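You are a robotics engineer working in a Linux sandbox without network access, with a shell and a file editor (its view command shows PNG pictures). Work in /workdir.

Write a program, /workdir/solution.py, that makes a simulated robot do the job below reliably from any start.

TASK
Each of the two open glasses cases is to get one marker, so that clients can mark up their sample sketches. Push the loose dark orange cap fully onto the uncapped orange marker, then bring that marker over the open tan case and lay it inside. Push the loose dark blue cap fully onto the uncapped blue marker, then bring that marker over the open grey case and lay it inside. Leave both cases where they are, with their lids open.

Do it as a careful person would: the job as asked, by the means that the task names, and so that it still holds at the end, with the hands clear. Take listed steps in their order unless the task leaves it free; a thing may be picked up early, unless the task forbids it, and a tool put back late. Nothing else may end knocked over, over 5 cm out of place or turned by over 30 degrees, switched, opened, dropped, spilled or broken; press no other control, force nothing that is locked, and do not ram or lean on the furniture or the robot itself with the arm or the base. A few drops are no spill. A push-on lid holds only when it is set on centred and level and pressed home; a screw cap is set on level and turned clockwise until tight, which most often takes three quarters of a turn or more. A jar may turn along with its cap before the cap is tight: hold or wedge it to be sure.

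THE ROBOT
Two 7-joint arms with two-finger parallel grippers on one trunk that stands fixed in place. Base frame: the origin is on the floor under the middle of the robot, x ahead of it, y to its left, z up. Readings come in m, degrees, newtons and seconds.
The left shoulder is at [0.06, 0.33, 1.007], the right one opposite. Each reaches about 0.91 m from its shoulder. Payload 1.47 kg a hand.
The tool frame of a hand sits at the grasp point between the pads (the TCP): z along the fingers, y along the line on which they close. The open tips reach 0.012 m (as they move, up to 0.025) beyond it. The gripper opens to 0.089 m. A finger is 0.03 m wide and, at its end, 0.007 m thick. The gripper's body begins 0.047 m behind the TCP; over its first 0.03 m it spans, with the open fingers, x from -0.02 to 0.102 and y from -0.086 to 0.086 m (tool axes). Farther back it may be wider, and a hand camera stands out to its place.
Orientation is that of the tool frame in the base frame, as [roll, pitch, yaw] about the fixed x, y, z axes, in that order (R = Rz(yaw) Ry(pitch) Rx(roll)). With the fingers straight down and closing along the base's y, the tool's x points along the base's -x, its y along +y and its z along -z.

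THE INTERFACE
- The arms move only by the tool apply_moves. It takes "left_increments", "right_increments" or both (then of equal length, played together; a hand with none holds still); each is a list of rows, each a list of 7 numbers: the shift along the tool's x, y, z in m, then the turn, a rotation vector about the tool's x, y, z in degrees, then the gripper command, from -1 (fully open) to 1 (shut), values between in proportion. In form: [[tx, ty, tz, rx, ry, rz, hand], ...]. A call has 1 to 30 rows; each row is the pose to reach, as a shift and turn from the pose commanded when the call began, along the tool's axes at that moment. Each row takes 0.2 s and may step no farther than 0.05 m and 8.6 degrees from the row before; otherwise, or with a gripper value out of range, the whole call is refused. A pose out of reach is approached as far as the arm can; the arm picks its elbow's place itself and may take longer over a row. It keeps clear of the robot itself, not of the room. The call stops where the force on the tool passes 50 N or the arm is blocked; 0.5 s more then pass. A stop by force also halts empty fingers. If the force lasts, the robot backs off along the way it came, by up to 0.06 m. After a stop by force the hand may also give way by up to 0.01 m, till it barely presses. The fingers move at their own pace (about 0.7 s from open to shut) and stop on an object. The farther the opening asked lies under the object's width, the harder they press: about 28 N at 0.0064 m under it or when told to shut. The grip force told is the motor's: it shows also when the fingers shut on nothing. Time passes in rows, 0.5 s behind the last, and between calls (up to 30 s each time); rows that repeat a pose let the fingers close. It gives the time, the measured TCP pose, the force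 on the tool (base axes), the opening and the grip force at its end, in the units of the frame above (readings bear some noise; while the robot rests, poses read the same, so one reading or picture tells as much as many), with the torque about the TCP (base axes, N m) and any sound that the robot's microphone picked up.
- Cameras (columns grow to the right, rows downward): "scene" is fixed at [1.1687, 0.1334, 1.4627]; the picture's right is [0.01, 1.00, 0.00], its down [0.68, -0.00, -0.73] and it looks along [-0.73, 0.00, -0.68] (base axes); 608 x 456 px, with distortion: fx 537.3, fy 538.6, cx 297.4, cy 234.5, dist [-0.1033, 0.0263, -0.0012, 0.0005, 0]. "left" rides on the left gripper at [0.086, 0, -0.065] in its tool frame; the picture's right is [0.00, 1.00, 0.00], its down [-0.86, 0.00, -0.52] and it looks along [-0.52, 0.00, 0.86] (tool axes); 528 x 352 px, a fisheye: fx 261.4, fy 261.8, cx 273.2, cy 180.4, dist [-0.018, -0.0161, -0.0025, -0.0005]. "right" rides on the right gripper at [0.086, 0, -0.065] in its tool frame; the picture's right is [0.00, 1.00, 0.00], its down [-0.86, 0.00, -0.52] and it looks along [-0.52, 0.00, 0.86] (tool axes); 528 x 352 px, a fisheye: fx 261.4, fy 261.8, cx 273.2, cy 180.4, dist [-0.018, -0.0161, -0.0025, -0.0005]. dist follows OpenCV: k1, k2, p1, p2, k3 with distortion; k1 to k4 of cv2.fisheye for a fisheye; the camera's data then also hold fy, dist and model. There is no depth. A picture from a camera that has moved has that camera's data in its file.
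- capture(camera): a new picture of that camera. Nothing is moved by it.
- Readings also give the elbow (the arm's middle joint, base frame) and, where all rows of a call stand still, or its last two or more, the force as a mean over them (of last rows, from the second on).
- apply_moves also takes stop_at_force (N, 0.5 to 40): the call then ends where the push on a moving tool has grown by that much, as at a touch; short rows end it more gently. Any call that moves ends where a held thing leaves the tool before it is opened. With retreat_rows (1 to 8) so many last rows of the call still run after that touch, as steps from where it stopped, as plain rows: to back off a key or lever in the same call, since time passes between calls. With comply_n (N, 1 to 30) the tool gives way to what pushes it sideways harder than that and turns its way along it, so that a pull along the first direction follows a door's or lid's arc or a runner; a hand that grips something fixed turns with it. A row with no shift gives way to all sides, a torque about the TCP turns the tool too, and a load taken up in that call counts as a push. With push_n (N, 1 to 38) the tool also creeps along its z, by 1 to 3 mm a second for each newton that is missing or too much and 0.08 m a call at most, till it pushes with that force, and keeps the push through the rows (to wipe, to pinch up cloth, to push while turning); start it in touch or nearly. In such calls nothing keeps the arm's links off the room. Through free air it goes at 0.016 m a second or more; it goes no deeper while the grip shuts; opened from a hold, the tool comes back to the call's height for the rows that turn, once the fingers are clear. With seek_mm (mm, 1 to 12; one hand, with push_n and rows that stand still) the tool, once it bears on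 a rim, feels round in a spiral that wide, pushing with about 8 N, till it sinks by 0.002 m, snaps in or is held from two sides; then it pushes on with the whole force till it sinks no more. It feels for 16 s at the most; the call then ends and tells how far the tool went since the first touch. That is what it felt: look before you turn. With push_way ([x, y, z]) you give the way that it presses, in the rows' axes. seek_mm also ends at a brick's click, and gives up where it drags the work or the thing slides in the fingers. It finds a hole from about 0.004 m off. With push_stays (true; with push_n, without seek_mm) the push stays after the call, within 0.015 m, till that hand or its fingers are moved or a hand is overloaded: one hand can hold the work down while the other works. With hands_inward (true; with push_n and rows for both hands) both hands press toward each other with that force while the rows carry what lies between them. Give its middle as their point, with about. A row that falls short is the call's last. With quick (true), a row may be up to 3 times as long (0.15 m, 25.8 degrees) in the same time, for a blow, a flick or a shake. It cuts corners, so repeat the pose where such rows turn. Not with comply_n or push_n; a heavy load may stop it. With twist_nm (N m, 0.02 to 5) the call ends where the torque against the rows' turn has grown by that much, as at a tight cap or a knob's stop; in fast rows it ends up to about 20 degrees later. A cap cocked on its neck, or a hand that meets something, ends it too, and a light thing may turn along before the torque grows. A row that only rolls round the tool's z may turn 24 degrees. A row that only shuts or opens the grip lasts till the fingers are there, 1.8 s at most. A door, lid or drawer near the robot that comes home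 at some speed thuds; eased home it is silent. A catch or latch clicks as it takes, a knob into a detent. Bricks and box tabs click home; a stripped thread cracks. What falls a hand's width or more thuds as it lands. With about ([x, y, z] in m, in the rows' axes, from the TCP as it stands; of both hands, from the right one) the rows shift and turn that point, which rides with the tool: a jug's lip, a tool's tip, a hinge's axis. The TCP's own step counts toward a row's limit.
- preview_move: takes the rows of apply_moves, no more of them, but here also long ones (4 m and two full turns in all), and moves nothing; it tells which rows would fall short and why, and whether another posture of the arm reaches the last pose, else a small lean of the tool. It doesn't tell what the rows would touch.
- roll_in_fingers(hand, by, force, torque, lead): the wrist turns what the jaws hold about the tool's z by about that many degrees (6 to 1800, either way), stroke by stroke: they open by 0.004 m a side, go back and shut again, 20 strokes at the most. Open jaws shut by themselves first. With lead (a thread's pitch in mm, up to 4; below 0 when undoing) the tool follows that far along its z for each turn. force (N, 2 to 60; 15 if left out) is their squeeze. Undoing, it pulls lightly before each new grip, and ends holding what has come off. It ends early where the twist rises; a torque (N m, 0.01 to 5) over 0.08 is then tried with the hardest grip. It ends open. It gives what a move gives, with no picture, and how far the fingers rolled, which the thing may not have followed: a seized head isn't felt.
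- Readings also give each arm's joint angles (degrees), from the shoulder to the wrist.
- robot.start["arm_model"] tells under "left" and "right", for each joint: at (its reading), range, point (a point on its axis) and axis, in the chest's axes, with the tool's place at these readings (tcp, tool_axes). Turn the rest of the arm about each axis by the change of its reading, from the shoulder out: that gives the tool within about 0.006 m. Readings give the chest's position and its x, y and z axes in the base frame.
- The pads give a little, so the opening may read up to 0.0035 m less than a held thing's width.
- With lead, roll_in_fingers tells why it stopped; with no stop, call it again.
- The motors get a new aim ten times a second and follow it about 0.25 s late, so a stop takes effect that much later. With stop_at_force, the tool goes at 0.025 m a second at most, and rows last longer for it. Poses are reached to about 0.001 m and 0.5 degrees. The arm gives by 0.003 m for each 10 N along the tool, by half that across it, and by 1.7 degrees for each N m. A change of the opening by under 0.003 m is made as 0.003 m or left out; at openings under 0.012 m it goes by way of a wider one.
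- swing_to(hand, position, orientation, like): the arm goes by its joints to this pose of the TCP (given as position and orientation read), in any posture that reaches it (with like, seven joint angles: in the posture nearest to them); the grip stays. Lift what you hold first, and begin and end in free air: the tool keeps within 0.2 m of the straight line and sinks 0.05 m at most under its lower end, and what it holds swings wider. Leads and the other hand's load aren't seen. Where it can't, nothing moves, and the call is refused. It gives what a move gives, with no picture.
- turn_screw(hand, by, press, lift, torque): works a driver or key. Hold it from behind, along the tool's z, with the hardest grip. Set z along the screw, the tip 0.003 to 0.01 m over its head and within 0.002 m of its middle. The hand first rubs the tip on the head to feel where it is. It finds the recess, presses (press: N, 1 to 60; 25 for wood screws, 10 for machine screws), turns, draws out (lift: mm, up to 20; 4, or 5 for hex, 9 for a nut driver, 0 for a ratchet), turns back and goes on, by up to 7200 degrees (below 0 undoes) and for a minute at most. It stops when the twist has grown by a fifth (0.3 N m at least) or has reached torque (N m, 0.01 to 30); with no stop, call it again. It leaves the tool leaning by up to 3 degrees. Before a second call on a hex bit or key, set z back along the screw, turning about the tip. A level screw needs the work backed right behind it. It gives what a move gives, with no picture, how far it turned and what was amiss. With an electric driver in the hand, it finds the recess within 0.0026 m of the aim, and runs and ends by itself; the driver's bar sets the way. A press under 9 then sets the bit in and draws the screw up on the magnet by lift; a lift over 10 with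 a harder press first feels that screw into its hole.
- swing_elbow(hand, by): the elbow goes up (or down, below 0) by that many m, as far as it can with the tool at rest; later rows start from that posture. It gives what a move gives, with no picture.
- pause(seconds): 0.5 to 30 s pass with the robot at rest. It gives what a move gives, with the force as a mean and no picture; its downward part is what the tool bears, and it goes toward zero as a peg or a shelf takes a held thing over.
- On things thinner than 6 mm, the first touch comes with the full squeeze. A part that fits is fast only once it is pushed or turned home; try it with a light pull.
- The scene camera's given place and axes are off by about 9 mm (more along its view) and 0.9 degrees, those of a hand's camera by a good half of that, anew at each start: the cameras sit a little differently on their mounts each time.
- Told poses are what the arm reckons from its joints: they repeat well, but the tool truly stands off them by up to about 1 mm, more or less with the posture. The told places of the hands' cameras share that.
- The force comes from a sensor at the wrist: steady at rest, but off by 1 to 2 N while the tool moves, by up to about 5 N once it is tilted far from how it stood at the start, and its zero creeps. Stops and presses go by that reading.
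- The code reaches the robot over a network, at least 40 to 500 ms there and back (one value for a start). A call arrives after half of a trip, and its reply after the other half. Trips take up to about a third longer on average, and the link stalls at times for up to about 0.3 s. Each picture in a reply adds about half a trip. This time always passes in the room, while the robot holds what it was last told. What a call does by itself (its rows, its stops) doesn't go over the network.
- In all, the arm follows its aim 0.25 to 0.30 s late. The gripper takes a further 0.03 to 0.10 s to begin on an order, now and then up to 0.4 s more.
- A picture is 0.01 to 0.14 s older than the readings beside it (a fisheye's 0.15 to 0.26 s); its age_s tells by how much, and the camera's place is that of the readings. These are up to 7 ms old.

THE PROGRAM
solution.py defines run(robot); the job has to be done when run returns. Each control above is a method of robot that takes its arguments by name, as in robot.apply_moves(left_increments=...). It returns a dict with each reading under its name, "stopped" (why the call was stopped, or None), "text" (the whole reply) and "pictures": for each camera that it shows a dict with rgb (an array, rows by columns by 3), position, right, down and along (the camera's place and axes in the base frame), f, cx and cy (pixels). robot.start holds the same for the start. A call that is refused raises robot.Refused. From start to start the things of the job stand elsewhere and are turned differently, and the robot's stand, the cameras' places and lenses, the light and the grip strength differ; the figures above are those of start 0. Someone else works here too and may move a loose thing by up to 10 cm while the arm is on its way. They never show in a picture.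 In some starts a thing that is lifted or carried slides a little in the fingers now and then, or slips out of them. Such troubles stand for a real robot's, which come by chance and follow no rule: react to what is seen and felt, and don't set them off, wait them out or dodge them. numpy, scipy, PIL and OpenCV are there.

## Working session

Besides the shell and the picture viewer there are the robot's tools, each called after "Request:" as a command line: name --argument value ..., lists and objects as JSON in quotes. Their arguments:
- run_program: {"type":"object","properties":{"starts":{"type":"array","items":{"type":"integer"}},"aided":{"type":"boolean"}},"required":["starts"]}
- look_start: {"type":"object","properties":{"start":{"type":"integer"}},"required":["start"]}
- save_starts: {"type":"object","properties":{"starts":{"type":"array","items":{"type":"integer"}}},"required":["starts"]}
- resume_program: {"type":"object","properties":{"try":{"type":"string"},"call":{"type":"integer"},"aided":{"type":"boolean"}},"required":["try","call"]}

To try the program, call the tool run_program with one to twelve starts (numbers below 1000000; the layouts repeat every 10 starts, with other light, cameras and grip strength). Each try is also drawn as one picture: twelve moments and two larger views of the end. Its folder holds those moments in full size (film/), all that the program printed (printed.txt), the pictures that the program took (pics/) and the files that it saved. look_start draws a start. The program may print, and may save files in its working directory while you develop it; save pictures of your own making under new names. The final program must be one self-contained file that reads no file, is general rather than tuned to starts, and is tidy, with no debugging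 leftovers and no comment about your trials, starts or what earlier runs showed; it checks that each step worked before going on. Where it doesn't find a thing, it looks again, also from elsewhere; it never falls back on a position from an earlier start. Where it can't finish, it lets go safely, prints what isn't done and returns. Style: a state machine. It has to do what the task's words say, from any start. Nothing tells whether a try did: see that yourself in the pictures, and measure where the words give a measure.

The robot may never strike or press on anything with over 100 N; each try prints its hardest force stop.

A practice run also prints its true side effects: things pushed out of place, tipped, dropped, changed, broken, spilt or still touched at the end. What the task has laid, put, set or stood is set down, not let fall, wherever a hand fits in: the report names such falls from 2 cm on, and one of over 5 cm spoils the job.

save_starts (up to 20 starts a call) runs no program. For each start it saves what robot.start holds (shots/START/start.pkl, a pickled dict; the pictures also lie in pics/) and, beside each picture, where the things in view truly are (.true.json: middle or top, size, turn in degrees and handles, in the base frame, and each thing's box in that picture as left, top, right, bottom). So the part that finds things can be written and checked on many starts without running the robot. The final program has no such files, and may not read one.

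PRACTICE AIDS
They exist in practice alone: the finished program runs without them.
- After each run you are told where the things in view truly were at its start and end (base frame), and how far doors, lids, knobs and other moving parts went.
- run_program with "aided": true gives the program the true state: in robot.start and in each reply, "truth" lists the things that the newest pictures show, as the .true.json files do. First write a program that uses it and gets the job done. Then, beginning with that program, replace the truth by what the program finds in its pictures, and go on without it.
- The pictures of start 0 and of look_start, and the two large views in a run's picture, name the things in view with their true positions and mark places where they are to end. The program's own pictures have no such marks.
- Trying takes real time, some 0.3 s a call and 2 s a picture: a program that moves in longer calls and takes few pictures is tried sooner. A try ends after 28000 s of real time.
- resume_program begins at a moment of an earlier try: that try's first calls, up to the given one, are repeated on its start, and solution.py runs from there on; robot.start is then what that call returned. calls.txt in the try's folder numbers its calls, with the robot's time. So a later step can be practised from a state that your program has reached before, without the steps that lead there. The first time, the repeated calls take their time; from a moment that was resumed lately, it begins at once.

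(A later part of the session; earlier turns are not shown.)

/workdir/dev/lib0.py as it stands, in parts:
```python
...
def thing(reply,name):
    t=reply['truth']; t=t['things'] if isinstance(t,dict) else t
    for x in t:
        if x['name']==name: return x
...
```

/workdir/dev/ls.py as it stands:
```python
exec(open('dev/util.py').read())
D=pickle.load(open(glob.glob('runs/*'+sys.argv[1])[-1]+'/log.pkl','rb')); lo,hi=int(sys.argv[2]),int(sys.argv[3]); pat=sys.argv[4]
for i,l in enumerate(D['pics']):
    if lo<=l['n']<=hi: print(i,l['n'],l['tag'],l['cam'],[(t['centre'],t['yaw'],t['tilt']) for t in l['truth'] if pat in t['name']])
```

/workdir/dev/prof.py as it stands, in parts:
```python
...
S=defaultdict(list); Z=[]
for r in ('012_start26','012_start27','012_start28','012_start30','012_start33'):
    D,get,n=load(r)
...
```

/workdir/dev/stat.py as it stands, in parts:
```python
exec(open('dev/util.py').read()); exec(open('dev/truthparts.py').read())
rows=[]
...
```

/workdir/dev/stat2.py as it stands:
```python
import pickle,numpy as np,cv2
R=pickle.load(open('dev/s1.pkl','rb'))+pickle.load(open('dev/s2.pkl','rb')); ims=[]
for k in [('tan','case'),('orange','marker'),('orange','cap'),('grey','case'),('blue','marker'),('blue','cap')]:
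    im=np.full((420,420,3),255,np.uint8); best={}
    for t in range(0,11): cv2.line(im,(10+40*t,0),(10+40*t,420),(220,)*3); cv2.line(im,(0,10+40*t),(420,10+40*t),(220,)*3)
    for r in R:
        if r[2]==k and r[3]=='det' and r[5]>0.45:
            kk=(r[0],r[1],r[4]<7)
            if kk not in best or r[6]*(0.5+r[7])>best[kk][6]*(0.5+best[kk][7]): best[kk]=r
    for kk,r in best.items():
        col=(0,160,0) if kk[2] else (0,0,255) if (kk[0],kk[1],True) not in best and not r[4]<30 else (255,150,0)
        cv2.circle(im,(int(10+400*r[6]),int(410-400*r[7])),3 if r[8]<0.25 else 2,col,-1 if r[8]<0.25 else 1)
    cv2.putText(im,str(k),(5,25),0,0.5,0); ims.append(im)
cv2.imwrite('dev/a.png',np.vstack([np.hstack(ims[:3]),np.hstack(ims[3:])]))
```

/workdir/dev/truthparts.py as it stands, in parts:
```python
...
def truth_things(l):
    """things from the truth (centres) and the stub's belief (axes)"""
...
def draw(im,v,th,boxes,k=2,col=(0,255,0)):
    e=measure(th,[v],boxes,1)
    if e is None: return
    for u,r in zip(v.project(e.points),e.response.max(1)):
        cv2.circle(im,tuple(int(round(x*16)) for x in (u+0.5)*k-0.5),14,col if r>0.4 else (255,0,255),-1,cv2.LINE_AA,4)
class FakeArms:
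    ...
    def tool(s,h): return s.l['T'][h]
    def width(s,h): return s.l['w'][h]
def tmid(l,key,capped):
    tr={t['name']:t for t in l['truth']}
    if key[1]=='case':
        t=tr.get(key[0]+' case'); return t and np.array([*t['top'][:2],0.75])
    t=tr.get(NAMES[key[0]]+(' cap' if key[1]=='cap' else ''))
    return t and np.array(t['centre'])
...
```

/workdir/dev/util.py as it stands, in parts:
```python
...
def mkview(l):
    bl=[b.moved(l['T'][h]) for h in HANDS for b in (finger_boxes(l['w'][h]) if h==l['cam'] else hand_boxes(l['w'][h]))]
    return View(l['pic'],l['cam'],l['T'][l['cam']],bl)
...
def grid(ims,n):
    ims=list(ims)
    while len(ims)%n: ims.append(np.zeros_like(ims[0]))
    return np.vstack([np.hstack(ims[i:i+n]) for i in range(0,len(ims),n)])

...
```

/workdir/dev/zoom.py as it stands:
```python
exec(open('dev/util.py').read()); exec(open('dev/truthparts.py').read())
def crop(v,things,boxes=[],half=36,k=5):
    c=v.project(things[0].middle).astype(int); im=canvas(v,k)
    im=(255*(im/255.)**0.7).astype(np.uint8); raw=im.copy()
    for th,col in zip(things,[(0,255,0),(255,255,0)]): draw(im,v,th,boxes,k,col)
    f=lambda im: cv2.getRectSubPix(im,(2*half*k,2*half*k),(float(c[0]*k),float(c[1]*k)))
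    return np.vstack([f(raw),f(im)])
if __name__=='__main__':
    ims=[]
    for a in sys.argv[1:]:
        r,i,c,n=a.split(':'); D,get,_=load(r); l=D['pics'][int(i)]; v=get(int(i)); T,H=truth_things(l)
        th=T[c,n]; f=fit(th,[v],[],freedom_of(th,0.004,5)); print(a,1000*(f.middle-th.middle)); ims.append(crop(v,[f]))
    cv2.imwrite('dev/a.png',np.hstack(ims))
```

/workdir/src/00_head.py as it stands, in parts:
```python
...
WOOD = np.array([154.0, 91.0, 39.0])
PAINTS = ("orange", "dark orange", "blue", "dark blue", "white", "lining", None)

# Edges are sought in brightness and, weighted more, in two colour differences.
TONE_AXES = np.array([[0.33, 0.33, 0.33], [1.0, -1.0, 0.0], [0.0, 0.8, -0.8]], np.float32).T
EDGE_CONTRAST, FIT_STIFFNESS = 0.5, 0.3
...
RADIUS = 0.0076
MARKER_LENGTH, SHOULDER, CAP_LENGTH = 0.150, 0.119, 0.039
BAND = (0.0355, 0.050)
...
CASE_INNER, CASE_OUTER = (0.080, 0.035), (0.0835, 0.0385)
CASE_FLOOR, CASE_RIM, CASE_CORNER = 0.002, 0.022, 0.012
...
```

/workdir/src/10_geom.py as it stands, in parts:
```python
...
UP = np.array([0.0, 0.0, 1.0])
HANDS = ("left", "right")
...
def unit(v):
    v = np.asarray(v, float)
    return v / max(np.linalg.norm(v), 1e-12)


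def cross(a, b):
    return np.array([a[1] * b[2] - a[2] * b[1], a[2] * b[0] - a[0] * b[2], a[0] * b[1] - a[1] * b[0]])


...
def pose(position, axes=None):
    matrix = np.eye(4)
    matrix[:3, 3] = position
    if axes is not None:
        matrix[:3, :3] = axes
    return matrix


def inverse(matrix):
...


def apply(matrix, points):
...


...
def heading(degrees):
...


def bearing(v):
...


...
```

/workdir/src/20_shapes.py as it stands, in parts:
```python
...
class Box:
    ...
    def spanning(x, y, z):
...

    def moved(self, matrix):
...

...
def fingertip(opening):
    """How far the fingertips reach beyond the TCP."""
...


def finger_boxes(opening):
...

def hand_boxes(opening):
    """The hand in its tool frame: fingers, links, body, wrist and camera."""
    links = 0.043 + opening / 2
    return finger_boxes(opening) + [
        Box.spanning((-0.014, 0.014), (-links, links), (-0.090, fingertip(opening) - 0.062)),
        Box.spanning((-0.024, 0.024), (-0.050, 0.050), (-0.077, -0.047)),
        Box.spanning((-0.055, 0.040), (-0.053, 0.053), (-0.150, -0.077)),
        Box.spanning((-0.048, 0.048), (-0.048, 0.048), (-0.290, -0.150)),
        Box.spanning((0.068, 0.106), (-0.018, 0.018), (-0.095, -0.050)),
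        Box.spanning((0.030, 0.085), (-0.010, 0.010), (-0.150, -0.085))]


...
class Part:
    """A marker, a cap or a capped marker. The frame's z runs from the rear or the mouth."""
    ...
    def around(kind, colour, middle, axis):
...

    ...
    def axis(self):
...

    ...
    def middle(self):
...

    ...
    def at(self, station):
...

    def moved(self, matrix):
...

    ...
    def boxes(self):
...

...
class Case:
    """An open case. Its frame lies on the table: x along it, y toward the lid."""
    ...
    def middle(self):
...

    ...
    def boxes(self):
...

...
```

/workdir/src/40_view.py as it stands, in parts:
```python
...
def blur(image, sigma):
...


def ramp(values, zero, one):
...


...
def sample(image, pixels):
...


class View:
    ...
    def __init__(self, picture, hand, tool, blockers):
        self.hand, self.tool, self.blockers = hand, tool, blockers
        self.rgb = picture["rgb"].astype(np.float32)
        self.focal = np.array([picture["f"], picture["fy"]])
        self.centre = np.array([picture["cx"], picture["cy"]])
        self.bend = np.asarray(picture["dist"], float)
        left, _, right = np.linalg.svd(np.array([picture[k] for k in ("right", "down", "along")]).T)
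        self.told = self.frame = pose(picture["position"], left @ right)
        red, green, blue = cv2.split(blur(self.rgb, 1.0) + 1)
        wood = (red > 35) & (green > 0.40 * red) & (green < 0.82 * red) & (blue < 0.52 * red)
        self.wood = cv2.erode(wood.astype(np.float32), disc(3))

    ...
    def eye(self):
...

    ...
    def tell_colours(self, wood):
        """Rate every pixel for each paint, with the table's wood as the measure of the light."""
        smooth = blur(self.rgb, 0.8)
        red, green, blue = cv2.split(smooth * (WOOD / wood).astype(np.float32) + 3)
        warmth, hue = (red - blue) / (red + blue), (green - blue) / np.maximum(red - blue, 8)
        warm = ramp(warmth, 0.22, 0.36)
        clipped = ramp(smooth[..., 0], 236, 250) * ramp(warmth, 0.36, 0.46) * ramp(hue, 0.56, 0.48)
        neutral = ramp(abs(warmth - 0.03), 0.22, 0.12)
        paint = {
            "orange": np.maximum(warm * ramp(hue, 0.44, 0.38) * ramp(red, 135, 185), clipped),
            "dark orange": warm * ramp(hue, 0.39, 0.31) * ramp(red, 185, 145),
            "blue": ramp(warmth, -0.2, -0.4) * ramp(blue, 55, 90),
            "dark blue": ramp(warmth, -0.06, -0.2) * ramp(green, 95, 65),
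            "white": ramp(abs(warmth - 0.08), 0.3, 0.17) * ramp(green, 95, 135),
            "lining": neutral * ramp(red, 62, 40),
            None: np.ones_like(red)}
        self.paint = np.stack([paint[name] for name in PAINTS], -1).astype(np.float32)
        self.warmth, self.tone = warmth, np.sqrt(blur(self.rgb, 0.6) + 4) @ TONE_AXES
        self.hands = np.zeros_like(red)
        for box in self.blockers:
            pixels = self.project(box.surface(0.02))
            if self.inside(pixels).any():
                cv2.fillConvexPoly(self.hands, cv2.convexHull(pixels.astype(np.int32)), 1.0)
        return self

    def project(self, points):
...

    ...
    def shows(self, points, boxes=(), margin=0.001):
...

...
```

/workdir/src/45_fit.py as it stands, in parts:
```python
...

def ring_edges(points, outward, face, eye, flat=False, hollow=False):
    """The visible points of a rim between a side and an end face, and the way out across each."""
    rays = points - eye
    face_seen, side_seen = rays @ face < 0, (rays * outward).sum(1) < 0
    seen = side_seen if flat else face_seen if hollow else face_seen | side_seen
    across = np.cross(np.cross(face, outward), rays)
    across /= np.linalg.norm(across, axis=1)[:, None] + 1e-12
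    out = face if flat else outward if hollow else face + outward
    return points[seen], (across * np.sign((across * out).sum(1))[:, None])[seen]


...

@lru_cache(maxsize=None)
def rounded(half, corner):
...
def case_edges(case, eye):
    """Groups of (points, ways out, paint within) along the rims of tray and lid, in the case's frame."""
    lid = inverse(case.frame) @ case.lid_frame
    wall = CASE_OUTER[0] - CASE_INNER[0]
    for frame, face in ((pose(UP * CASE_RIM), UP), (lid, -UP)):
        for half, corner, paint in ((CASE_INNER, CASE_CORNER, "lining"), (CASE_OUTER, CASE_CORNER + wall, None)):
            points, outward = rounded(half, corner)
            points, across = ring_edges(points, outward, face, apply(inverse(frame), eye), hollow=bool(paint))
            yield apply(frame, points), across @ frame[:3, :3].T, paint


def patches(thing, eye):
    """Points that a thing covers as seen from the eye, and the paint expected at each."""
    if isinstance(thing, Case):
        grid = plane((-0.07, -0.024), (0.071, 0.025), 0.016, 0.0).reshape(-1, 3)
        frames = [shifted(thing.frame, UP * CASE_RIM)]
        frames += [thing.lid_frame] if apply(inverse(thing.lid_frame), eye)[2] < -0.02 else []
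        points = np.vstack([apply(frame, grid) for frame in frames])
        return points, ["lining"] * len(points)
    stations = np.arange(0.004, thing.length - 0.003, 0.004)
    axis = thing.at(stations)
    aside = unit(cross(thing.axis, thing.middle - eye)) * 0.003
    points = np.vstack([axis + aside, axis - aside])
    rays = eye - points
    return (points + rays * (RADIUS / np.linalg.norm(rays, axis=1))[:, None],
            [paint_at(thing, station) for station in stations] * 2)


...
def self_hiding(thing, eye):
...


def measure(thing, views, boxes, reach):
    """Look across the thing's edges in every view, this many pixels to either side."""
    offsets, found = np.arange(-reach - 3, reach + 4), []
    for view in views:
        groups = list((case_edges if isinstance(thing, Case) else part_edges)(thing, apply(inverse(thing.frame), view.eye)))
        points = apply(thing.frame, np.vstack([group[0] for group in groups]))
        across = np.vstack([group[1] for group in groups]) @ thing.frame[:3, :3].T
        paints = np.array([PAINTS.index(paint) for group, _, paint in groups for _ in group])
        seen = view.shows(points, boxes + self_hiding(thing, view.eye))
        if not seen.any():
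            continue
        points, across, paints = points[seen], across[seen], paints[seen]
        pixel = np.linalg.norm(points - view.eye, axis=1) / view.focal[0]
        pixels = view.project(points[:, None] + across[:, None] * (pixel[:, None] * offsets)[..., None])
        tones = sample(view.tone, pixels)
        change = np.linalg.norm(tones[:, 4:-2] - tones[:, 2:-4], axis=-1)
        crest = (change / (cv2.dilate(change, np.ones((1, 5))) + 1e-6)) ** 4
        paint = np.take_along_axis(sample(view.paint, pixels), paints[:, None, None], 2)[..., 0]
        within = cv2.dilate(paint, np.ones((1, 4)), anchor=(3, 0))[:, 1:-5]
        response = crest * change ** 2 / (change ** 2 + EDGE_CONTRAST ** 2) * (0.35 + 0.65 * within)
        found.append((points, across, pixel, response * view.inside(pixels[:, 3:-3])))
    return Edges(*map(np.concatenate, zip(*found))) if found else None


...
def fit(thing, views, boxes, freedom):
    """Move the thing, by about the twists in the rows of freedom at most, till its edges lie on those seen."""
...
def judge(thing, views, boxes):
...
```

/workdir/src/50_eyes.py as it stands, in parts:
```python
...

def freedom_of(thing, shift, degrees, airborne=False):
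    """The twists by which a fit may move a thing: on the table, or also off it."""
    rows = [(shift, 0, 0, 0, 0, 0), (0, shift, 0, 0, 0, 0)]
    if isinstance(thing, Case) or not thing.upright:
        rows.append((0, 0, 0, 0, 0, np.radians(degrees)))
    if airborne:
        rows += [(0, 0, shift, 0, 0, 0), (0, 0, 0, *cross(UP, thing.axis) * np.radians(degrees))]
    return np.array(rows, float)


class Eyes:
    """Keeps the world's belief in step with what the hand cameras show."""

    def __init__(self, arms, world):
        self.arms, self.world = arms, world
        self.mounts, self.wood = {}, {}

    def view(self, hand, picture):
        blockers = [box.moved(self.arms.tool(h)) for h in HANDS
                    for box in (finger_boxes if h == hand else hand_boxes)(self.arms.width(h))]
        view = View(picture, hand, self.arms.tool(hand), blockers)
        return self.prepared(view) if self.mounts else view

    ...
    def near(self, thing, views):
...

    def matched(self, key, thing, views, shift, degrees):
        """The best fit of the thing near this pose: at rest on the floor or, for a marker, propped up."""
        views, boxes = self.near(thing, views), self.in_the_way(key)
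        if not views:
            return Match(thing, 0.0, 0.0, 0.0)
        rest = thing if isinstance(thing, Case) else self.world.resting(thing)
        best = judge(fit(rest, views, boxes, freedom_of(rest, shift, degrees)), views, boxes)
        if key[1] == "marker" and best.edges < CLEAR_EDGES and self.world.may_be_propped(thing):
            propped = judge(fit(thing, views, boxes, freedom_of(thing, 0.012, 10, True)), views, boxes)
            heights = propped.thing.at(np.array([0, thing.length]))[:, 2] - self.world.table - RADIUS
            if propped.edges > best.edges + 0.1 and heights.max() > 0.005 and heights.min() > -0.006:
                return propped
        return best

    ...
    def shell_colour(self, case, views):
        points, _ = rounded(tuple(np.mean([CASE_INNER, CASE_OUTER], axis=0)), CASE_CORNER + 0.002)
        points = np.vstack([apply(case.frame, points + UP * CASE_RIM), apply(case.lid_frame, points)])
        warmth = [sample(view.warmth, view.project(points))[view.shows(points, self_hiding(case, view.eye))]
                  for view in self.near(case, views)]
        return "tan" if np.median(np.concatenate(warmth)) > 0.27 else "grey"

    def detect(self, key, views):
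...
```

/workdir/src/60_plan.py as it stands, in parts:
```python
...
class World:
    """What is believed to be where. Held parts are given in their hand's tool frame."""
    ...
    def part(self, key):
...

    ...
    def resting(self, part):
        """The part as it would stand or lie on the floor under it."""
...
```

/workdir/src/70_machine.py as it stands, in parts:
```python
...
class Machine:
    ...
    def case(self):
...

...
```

View /workdir/dev/a.png

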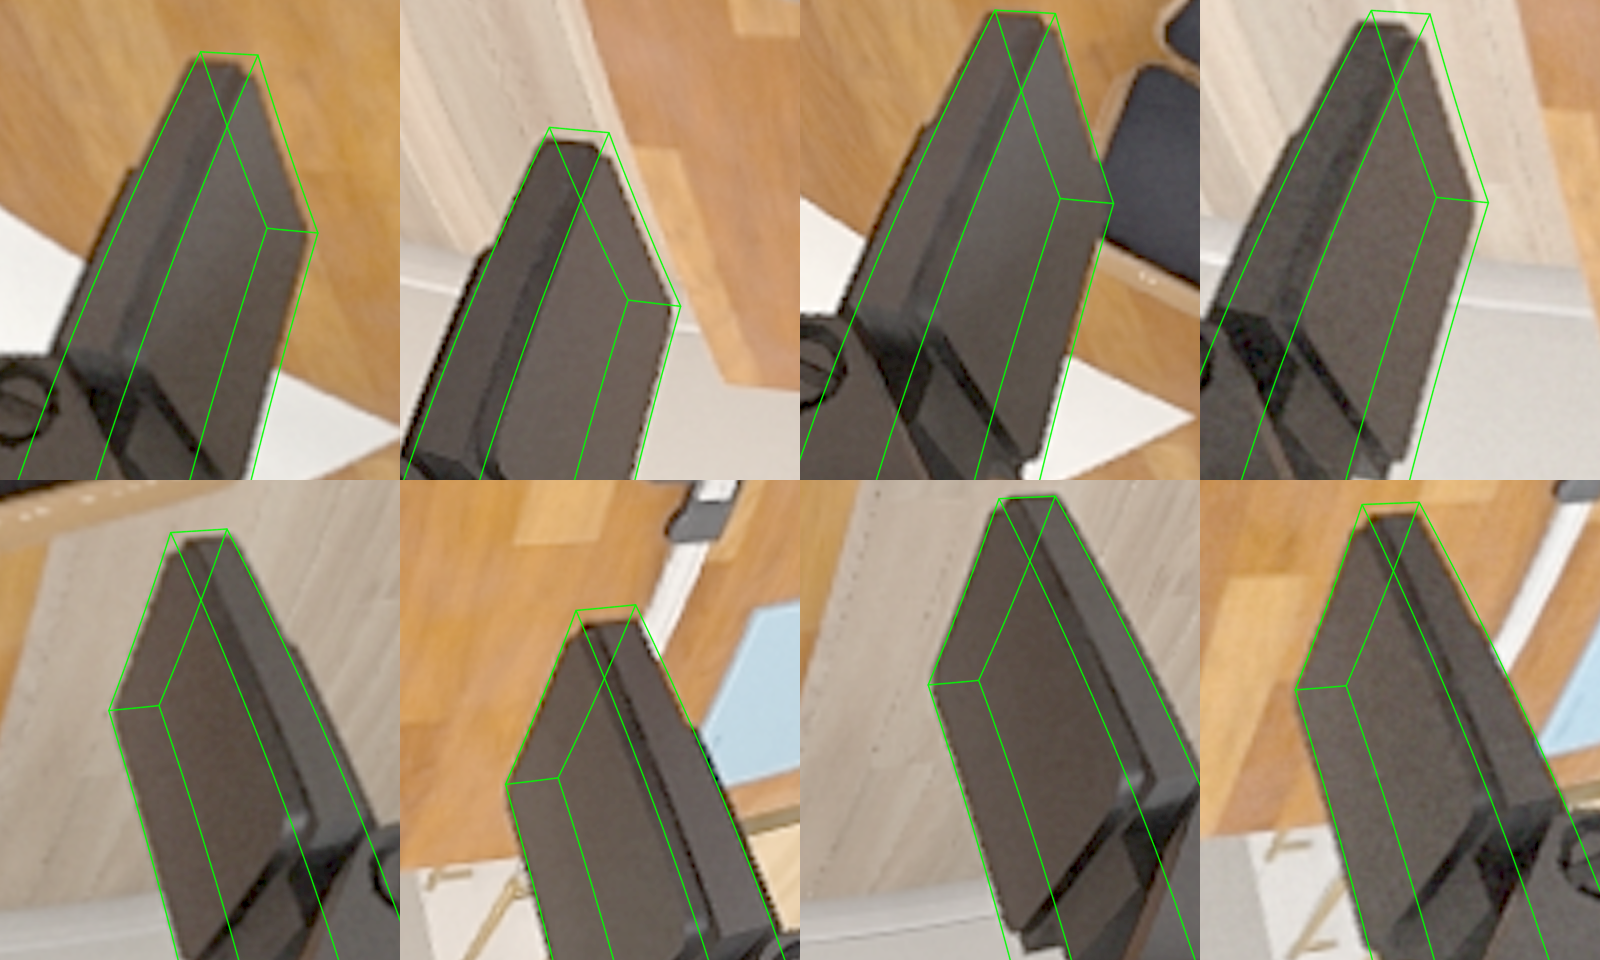

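```bash
cd /workdir && python3 - <<'E'
p='/workdir/src/50_eyes.py'; s=open(p).read()
s=s.replace('''        warmth = [sample(view.warmth, view.project(points))[view.shows(points, self_hiding(case, view.eye))]
                  for view in self.near(case, views)]
        return "tan" if np.median(np.concatenate(warmth)) > 0.27 else "grey"
''','''        warmth = np.concatenate([sample(view.warmth, view.project(points))[view.shows(points, self_hiding(case, view.eye))]
                                 for view in views])
        return len(warmth) and ("tan" if np.median(warmth) > 0.27 else "grey")
''')
open(p,'w').write(s)
E
mv dev/stat.py dev/stat1.py
export OMP_NUM_THREADS=1 OPENBLAS_NUM_THREADS=1; time (python3 dev/stat1.py dev/s1.pkl 012_start{26,27,28} 009_start21 & python3 dev/stat1.py dev/s2.pkl 012_start{30,32,33} 009_start23 011_start25; wait); python3 dev/stat2.py
```

```text
real	3m51.826s
user	7m23.140s
sys	0m0.436s
```

View /workdir/dev/a.png

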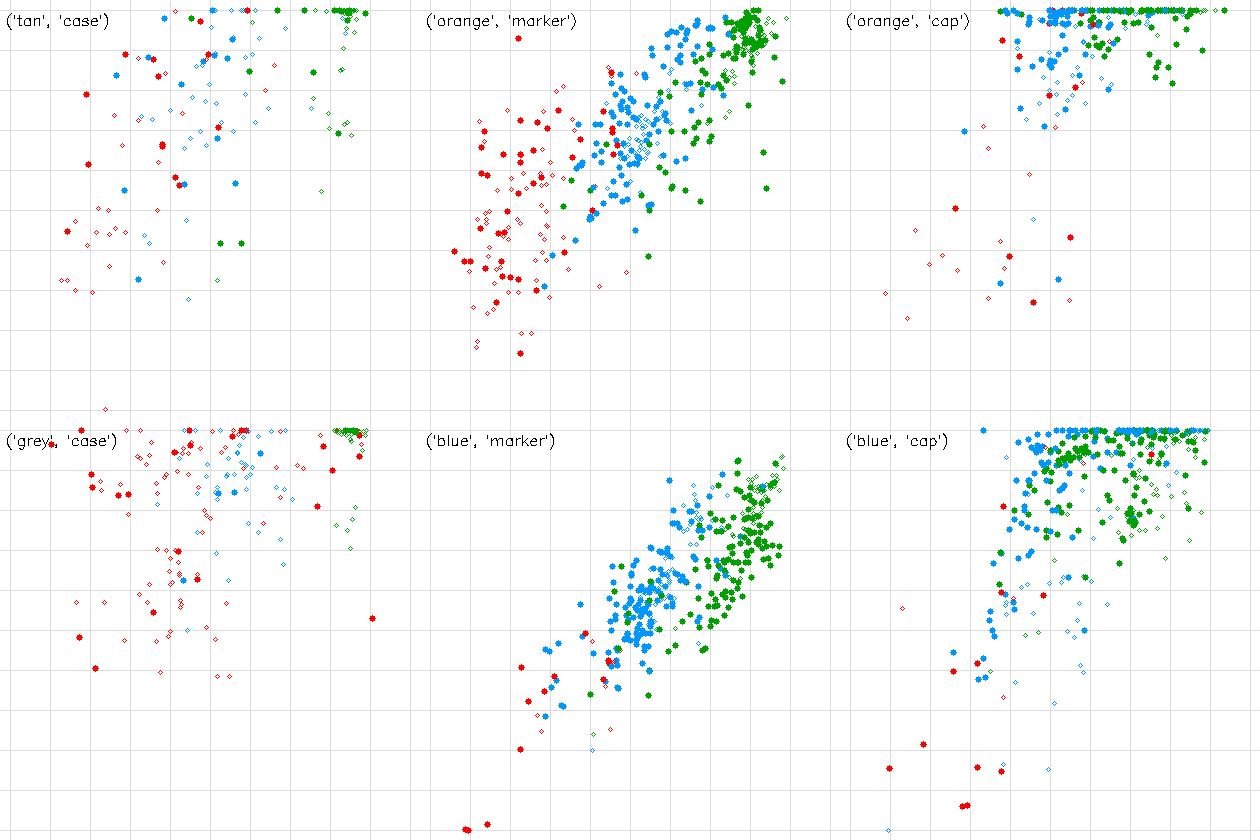

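```bash
cd /workdir && cat > dev/stat3.py <<'E'
exec(open('dev/util.py').read()); exec(open('dev/truthparts.py').read())
from functools import lru_cache
load=lru_cache(None)(load)
R=pickle.load(open('dev/s1.pkl','rb'))+pickle.load(open('dev/s2.pkl','rb'))
def tile(r,S=196):
    D,get,n=load(r[0]); v=get(r[1]); th=Case(r[2][0],r[9]) if r[10]=='case' else Part(r[10],r[2][0],r[9])
    size={'case':0.22,'cap':0.07}.get(r[10],0.18)*v.focal[0]/r[8]; k=S/size
    im=cv2.resize(v.rgb[...,::-1].astype(np.uint8),None,fx=k,fy=k,interpolation=cv2.INTER_CUBIC); draw(im,v,th,[],k); c=(v.project(th.middle)+.5)*k
    im=cv2.getRectSubPix(im,(S,S),(float(c[0]),float(c[1]))); cv2.putText(im,'%s:%d e%.2f p%.2f d%.0f'%(r[0][-2:],r[1],r[6],r[7],r[4]),(2,12),0,0.4,(255,255,255)); return im
def bests(k):
    best={}
    for r in R:
        if r[2]==k and r[3]=='det' and r[5]>0.45:
            kk=r[:2]
            if kk not in best or r[6]*(0.5+r[7])>best[kk][6]*(0.5+best[kk][7]): best[kk]=r
    return list(best.values())
ims=[]
for a in sys.argv[1:]:
    c,n,mode=a.split(':'); B=bests((c,n))
    L=sorted([r for r in B if not r[4]<7],key=lambda r:-r[6]*(0.5+r[7])) if mode=='f' else sorted([r for r in B if r[4]<7 and r[8]<0.25],key=lambda r:r[6]*(0.5+r[7]))
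    ims+=[tile(r) for r in L[:8]]
cv2.imwrite('dev/a.png',grid(ims,8))
E
python3 dev/stat3.py orange:cap:f orange:cap:t blue:cap:f blue:cap:t grey:case:f orange:marker:f orange:marker:t
```

```text
(no output)
```

View /workdir/dev/a.png

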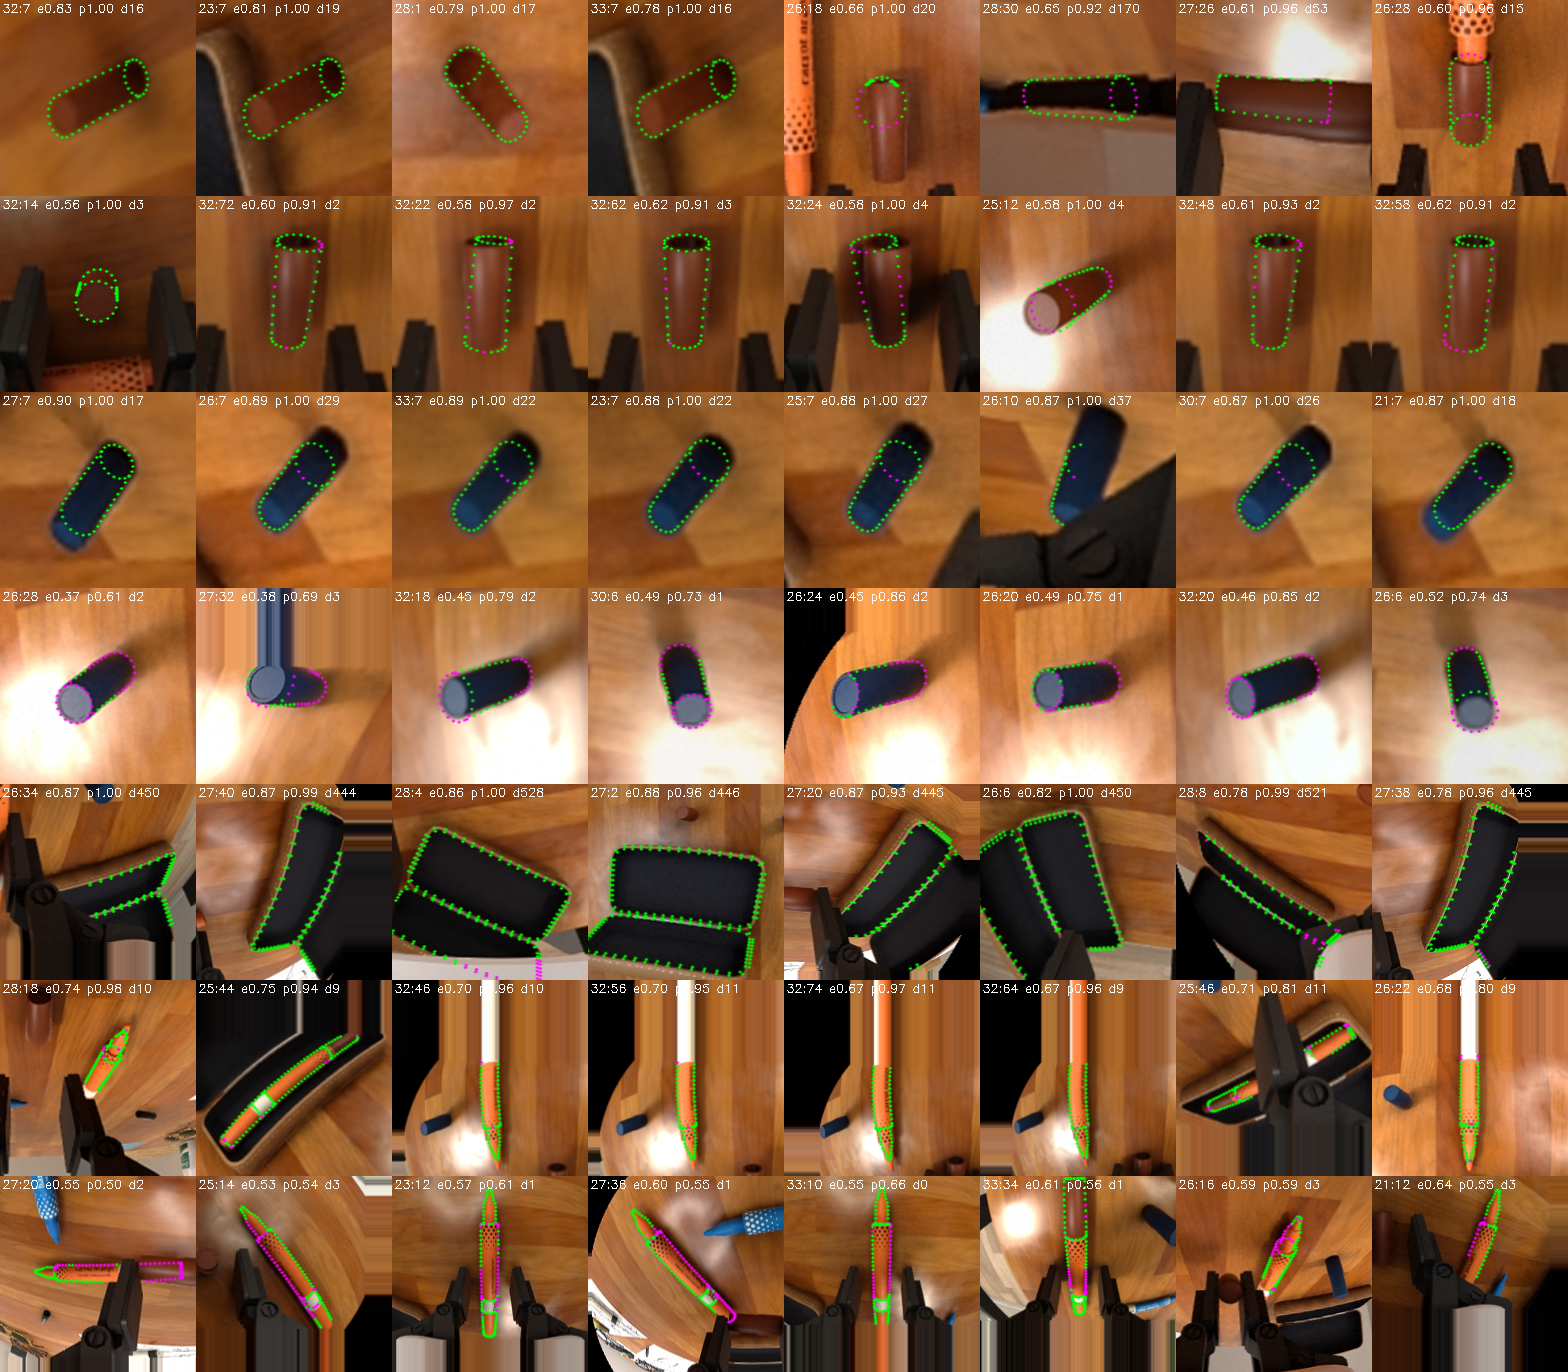

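```bash
cd /workdir && cat > dev/z2.py <<'E'
__name__='x'; exec(open('dev/zoom.py').read())
ims=[]
for a in sys.argv[1:]:
    r,i,c=a.split(':'); D,get,_=load(r); l=D['pics'][int(i)]; v=get(int(i)); w=World(); w.table=0.75
    t=tmid(l,(c,'cap'),0); ax=unit((v.eye-t)*[1,1,0]); th=w.resting(Part.around('cap',c,t,-ax)); f=fit(th,[v],[],freedom_of(th,0.0007,5)); print(a,1000*(f.middle-t),judge(f,[v],[]).edges); ims.append(crop(v,[f],half=48,k=4))
cv2.imwrite('dev/a.png',np.hstack(ims))
E
python3 dev/ls.py 012_start33 95 135 "blue marker cap" | tail -12;  python3 dev/z2.py 012_start32:22:orange 012_start32:24:orange 012_start26:18:orange 012_start26:52:blue
```

```text
28 96 slip_on left [([0.58, 0.06, 0.769], -90.0, 0)]
29 100 slip_on left [([0.58, 0.06, 0.769], -90.0, 0)]
30 108 press_home left [([0.58, 0.06, 0.769], -90.0, 0)]
31 109 press_home right [([0.58, 0.06, 0.769], -90.0, 0)]
32 133 press_home left [([0.58, 0.06, 0.769], -90.0, 0)]
012_start32:22:orange [ 0.2494  0.3729 -0.1   ] 0.44398859939042556
012_start32:24:orange [ 0.0638 -1.199  -0.1   ] 0.6427940855634974
012_start26:18:orange [ 0.2574  0.1562 -0.1   ] 0.5478435898714877
012_start26:52:blue [ 0.6788 -0.2649 -0.1   ] 0.8845207102755283
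```

View /workdir/dev/a.png

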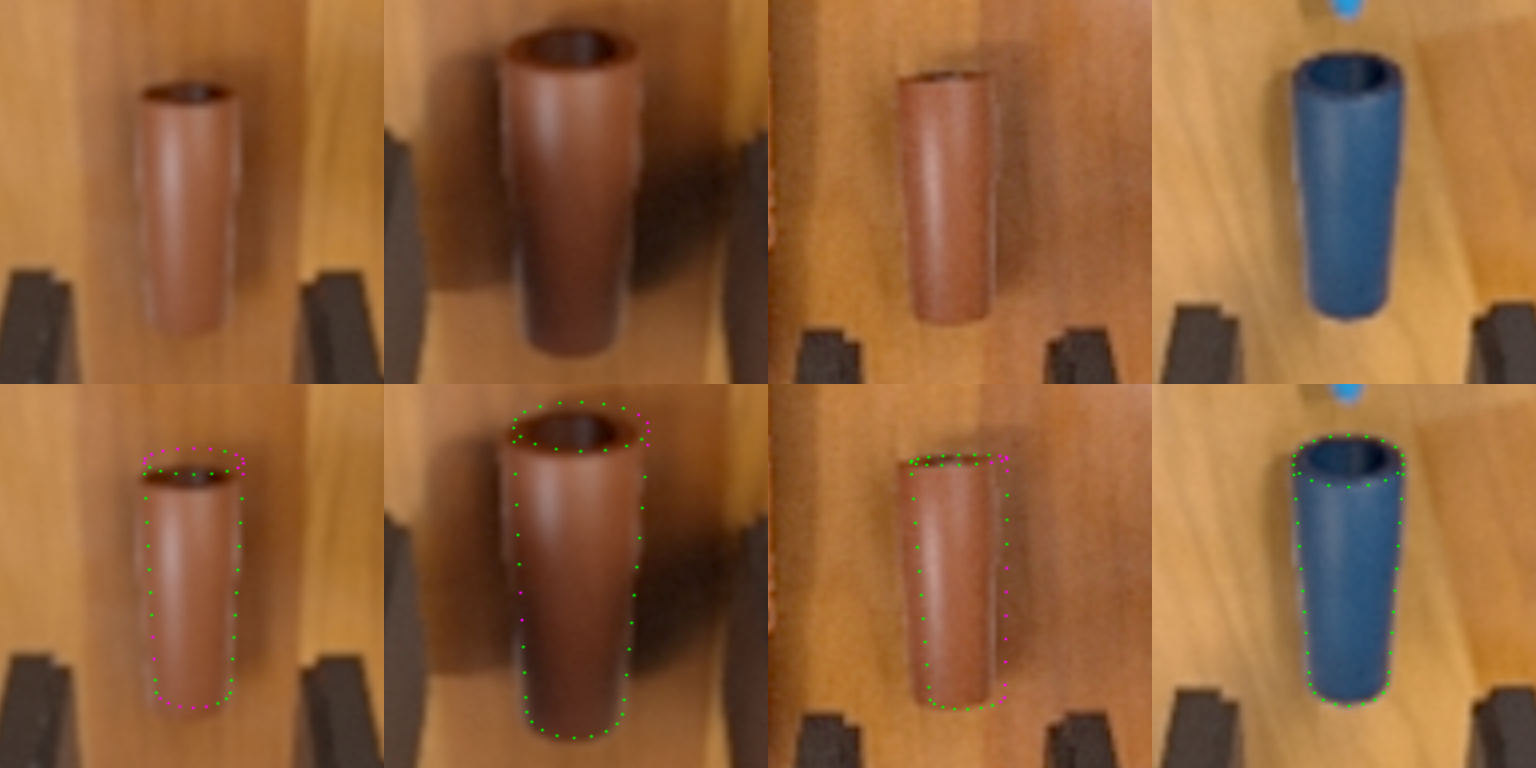

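```bash
cd /workdir && python3 - <<'E'
p='/workdir/src/40_view.py'; s=open(p).read()
s=s.replace('''            "lining": neutral * ramp(red, 62, 40),
            None: np.ones_like(red)}
''','''            "lining": neutral * ramp(red, 62, 40)}
''')
s=s.replace('''        self.warmth, self.tone = warmth, np.sqrt(blur(self.rgb, 0.6) + 4) @ TONE_AXES
''','''        self.warmth, self.tone = warmth, np.sqrt(blur(self.rgb, 0.6) + 4) @ TONE_AXES
        red, green, blue = (np.log(channel + 6) for channel in (red, green, blue))
        self.tint = np.stack([(red - green - 0.6 * (green - blue)) / 0.10, (blue - red) / 0.35, 0 * red], -1)
''')
open(p,'w').write(s)
p='/workdir/src/00_head.py'; s=open(p).read()
s=s.replace('''"lining", None)
''','''"lining")

# How the inside of an edge differs from its outside; PLAIN edges have like colours on both sides.
REDDER, COOLER, PLAIN = range(3)
''')
open(p,'w').write(s)
p='/workdir/src/45_fit.py'; s=open(p).read()
i,j=s.index('def ring_edges'),s.index('def patches')
s=s[:i]+'''def rim_edges(points, outward, face, eye):
    """For a rim between a side and an end face: the way across it, and which of the two show at each point."""
    rays = points - eye
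    across = np.cross(np.cross(face, outward), rays)
    across /= np.linalg.norm(across, axis=1)[:, None] + 1e-12
    face_seen, side_seen = rays @ face < 0, (rays * outward).sum(1) < 0
    out = np.where(face_seen[:, None], outward, face)
    return across * np.sign((across * out).sum(1))[:, None], face_seen, side_seen


def paint_at(part, station):
    if part.kind == "cap" or (part.kind == "capped" and station > SHOULDER):
        return "dark " + part.colour
    return "white" if BAND[0] < station < BAND[1] else part.colour


def part_edges(part, eye):
    """Groups of (points, ways out, tint within) along a part's edges, in its own frame."""
    profile, facing = part.profile(), bearing(eye)
    tint = REDDER if part.colour == "orange" else COOLER
    breaks = sorted({*profile[:, 0], *(BAND if part.kind != "cap" else ())})
    for low, high in zip(breaks, breaks[1:]):
        first, last = np.interp([low + 1e-6, high - 1e-6], *profile.T)
        slope = (last - first) / (high - low)
        cosine = (first + slope * (eye[2] - low)) / (np.hypot(*eye[:2]) + 1e-9)
        slant = np.linalg.norm(cross(UP, unit(eye - UP * (low + high) / 2)))
        count = int((high - low) * slant / (0.002 if part.kind == "cap" else 0.004)) + 1
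        stations = (np.arange(count) + 0.5) / count * (high - low)
        for side in (1, -1) if abs(cosine) < 1 else ():
            radial = heading(facing + side * np.degrees(np.arccos(cosine)))
            yield (np.outer(first + slope * stations, radial) + np.outer(low + stations, UP),
                   np.tile(unit(radial - slope * UP), (count, 1)),
                   COOLER if paint_at(part, low + stations[0]) == "white" else tint)
    rims = [(0.0, profile[0, 1], -1, False), (part.length, profile[-1, 1], 1, False)]
    if part.kind != "cap":
        rims += [(station, RADIUS, 1, True) for station in BAND] + [(SHOULDER, RADIUS, 1, part.kind == "capped")]
    for station, radius, way, painted in rims:
        radial = np.array([heading(facing + angle) for angle in range(0, 360, 20 if radius > 0.003 else 60)])
        points = radial * radius + UP * station
        across, face_seen, side_seen = rim_edges(points, radial, UP * way, eye)
        outline = (face_seen != side_seen) & (not painted) & (station != SHOULDER)
        crease = side_seen if painted else (face_seen | side_seen) & ~outline
        yield points[outline], across[outline], tint
        yield points[crease], across[crease], PLAIN


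@lru_cache(maxsize=None)
def rounded(half, corner):
    """Points round a rectangle with round corners, and the way out at each."""
    a, b = np.subtract(half, corner)
    spots = [((x, side * b), 90 * side) for x in np.linspace(-a, a, 14) for side in (1, -1)]
    spots += [((side * a, y), 90 - 90 * side) for y in np.linspace(-b, b, 9) for side in (1, -1)]
    spots += [(np.sign(heading(angle)[:2]) * (a, b), angle) for angle in range(45, 360, 90)]
    outward = np.array([heading(angle) for _, angle in spots])
    return np.array([(*xy, 0.0) for xy, _ in spots]) + corner * outward, outward


def case_edges(case, eye):
    """Groups of (points, ways out, tint within) along the rims of tray and lid, in the case's frame."""
    wall = CASE_OUTER[0] - CASE_INNER[0]
    for frame, face in ((pose(UP * CASE_RIM), UP), (inverse(case.frame) @ case.lid_frame, -UP)):
        for half, corner in ((CASE_INNER, CASE_CORNER), (CASE_OUTER, CASE_CORNER + wall)):
            points, outward = rounded(half, corner)
            across, face_seen, side_seen = rim_edges(points, outward, face, apply(inverse(frame), eye))
            seen = face_seen if half == CASE_INNER else face_seen | side_seen
            cooler = (half == CASE_INNER) == (case.colour == "tan")
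            yield apply(frame, points[seen]), across[seen] @ frame[:3, :3].T, COOLER if cooler else PLAIN


'''+s[j:]
s=s.replace('''        paints = np.array([PAINTS.index(paint) for group, _, paint in groups for _ in group])
''','''        tints = np.array([tint for group, _, tint in groups for _ in group], int)
''').replace("points, across, paints = points[seen], across[seen], paints[seen]","points, across, tints = points[seen], across[seen], tints[seen]")
i,j=s.index('        paint = np.take_along_axis'),s.index('        found.append((points')
s=s[:i]+'''        tint = np.take_along_axis(sample(view.tint, pixels), tints[:, None, None], 2)[..., 0]
        step = cv2.filter2D(tint, -1, np.array([[1, 1, 1, 0, -1, -1, -1]]) / 3)
        step = np.clip(step, 0, 1) * (step / (cv2.dilate(abs(step), np.ones((1, 9))) + 1e-6)) ** 2
        sharp = crest * change ** 2 / (change ** 2 + EDGE_CONTRAST ** 2)
        response = np.where((tints == PLAIN)[:, None], 0.7 * sharp, sharp * (0.3 + 0.3 * step[:, 3:-3]) + 0.4 * step[:, 3:-3])
'''+s[j:]
open(p,'w').write(s)

p='/workdir/src/50_eyes.py'; s=open(p).read()
s=s.replace('''        blockers = [box.moved(self.arms.tool(h)) for h in HANDS
                    for box in (finger_boxes if h == hand else hand_boxes)(self.arms.width(h))]
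''','''        blockers = [box.moved(self.arms.tool(h)) for h in HANDS
                    for box in (gripper_boxes if h == hand else hand_boxes)(self.arms.width(h))]
''')
i,j=s.index('def freedom_of'),s.index('class Eyes')
s=s[:i]+'''def freedom_of(thing, along, aside, degrees, airborne=False):
    """The twists by which a fit may move a thing: on the table, or also off it."""
    upright = isinstance(thing, Part) and thing.upright
    ahead = heading(0 if upright else bearing(thing.frame[:3, 0 if isinstance(thing, Case) else 2]))
    side, none = cross(UP, ahead), np.zeros(3)
    rows = [(ahead * (aside if upright else along), none), (side * aside, none)]
    rows += [] if upright else [(none, UP * np.radians(degrees))]
    rows += [(UP * aside, none), (none, side * np.radians(degrees))] if airborne else []
    return np.array(rows).reshape(-1, 6)


'''+s[j:]
s=s.replace("def matched(self, key, thing, views, shift, degrees):","def matched(self, key, thing, views, leeway):").replace("freedom_of(rest, shift, degrees)","freedom_of(rest, *leeway)").replace("freedom_of(thing, 0.012, 10, True)","freedom_of(thing, 0.012, 0.012, 10, True)")
open(p,'w').write(s)
p='/workdir/src/20_shapes.py'; s=open(p).read()
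i,j=s.index('def hand_boxes'),s.index('@lru_cache')
s=s[:i]+'''def gripper_boxes(opening):
    """Fingers, links and body, in the tool frame."""
    links = 0.043 + opening / 2
    return finger_boxes(opening) + [
        Box.spanning((-0.014, 0.014), (-links, links), (-0.090, fingertip(opening) - 0.062)),
        Box.spanning((-0.024, 0.024), (-0.050, 0.050), (-0.077, -0.047))]


def hand_boxes(opening):
    """The gripper with its wrist and its camera."""
    return gripper_boxes(opening) + [
        Box.spanning((-0.055, 0.040), (-0.053, 0.053), (-0.150, -0.077)),
        Box.spanning((-0.048, 0.048), (-0.048, 0.048), (-0.290, -0.150)),
        Box.spanning((0.068, 0.106), (-0.018, 0.018), (-0.095, -0.050)),
        Box.spanning((0.030, 0.085), (-0.010, 0.010), (-0.150, -0.085))]


'''+s[j:]
open(p,'w').write(s)
E
sed -i 's/(finger_boxes(l/(gripper_boxes(l/' dev/util.py
cat > dev/capb.py <<'E'
exec(open('dev/util.py').read()); exec(open('dev/truthparts.py').read())
# caps: best of the headings about the true centre; margin over the flipped one
R=[]
for r in ('012_start26','012_start27','012_start28','012_start30','012_start32','012_start33','011_start25'):
    D,get,n=load(r); w=World(); w.table=0.75
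    for i,l in enumerate(D['pics'][:66]):
        T,H=truth_things(l); v=None
        for k,th in T.items():
            if k[1]!='cap' or np.linalg.norm(th.middle-np.array(l['pic']['position']))>0.21 or th.middle[2]>0.775: continue
            v=v or get(i); bx=[b for kk,o in T.items() if kk!=k for b in o.boxes()]+[b for h,p in H.items() for b in p.moved(l['T'][h]).boxes()]
            axes=[UP,-UP] if th.upright else [heading(a) for a in range(0,360,30)]
            ms=[w.resting(Part.around('cap',k[0],th.middle,a)) for a in axes]
            if judge(ms[0],[v],bx).shown<0.7: continue
            ms=[judge(fit(p,[v],bx,freedom_of(p,0.003,0.003,12)),[v],bx) for p in ms]
            best=ms[0] if th.upright else max(ms,key=lambda m:m.edges); fl=max((m for m in ms if m.thing.axis@best.thing.axis<-0.5),key=lambda m:m.edges)
            R.append((r,i,k,th.upright,best,best.edges-fl.edges,1e3*np.linalg.norm((best.thing.middle-th.middle)[:2]),v))
for c in('orange','blue'):
    for u in(True,False):
        S=[x for x in R if x[2][0]==c and x[3]==u]; q=lambda f:np.round(np.percentile([f(x) for x in S],[0,10,50,90,100]),2)
        print(c,'up' if u else 'lying',len(S),'edges',q(lambda x:x[4].edges),'margin',q(lambda x:x[5]),'err',q(lambda x:x[6]),'paint',q(lambda x:x[4].paint)[:2])
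def tile(x,S=196):
    v,th=x[7],x[4].thing; k=S/(0.06*v.focal[0]/np.linalg.norm(th.middle-v.eye))
    im=cv2.resize(v.rgb[...,::-1].astype(np.uint8),None,fx=k,fy=k,interpolation=cv2.INTER_CUBIC); draw(im,v,th,[],k); c=(v.project(th.middle)+.5)*k
    cv2.circle(im,tuple(((v.project(th.at(-0.004))+.5)*k).astype(int).tolist()),3,(255,255,255),-1)
    im=cv2.getRectSubPix(im,(S,S),(float(c[0]),float(c[1]))); cv2.putText(im,'%s:%d e%.2f m%.2f d%.0f'%(x[0][-2:],x[1],x[4].edges,x[5],x[6]),(2,12),0,0.4,(255,255,255)); return im
cv2.imwrite('dev/a.png',grid([tile(x) for u,n in((False,16),(True,8)) for x in sorted([x for x in R if x[3]==u],key=lambda x:x[5])[:n]],8))
E
time python3 dev/capb.py
```

```text
orange up 42 edges [0.46 0.53 0.72 0.81 0.86] margin [-0.21  0.01  0.07  0.13  0.17] err [0.47 0.77 1.41 2.58 5.22] paint [0.87 0.93]
orange lying 74 edges [0.47 0.58 0.63 0.78 0.88] margin [0.   0.02 0.08 0.15 0.18] err [0.75 1.25 2.1  2.7  3.83] paint [0.66 0.87]
blue up 152 edges [0.43 0.6  0.72 0.82 0.87] margin [-0.07  0.03  0.08  0.12  0.18] err [0.08 0.59 1.83 2.81 5.78] paint [0.61 0.76]
blue lying 22 edges [0.7  0.75 0.83 0.87 0.87] margin [0.02 0.04 0.08 0.12 0.17] err [0.52 0.72 1.37 2.71 3.67] paint [0.61 0.68]
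real	0m32.928s
user	0m29.222s
sys	0m3.140s
```

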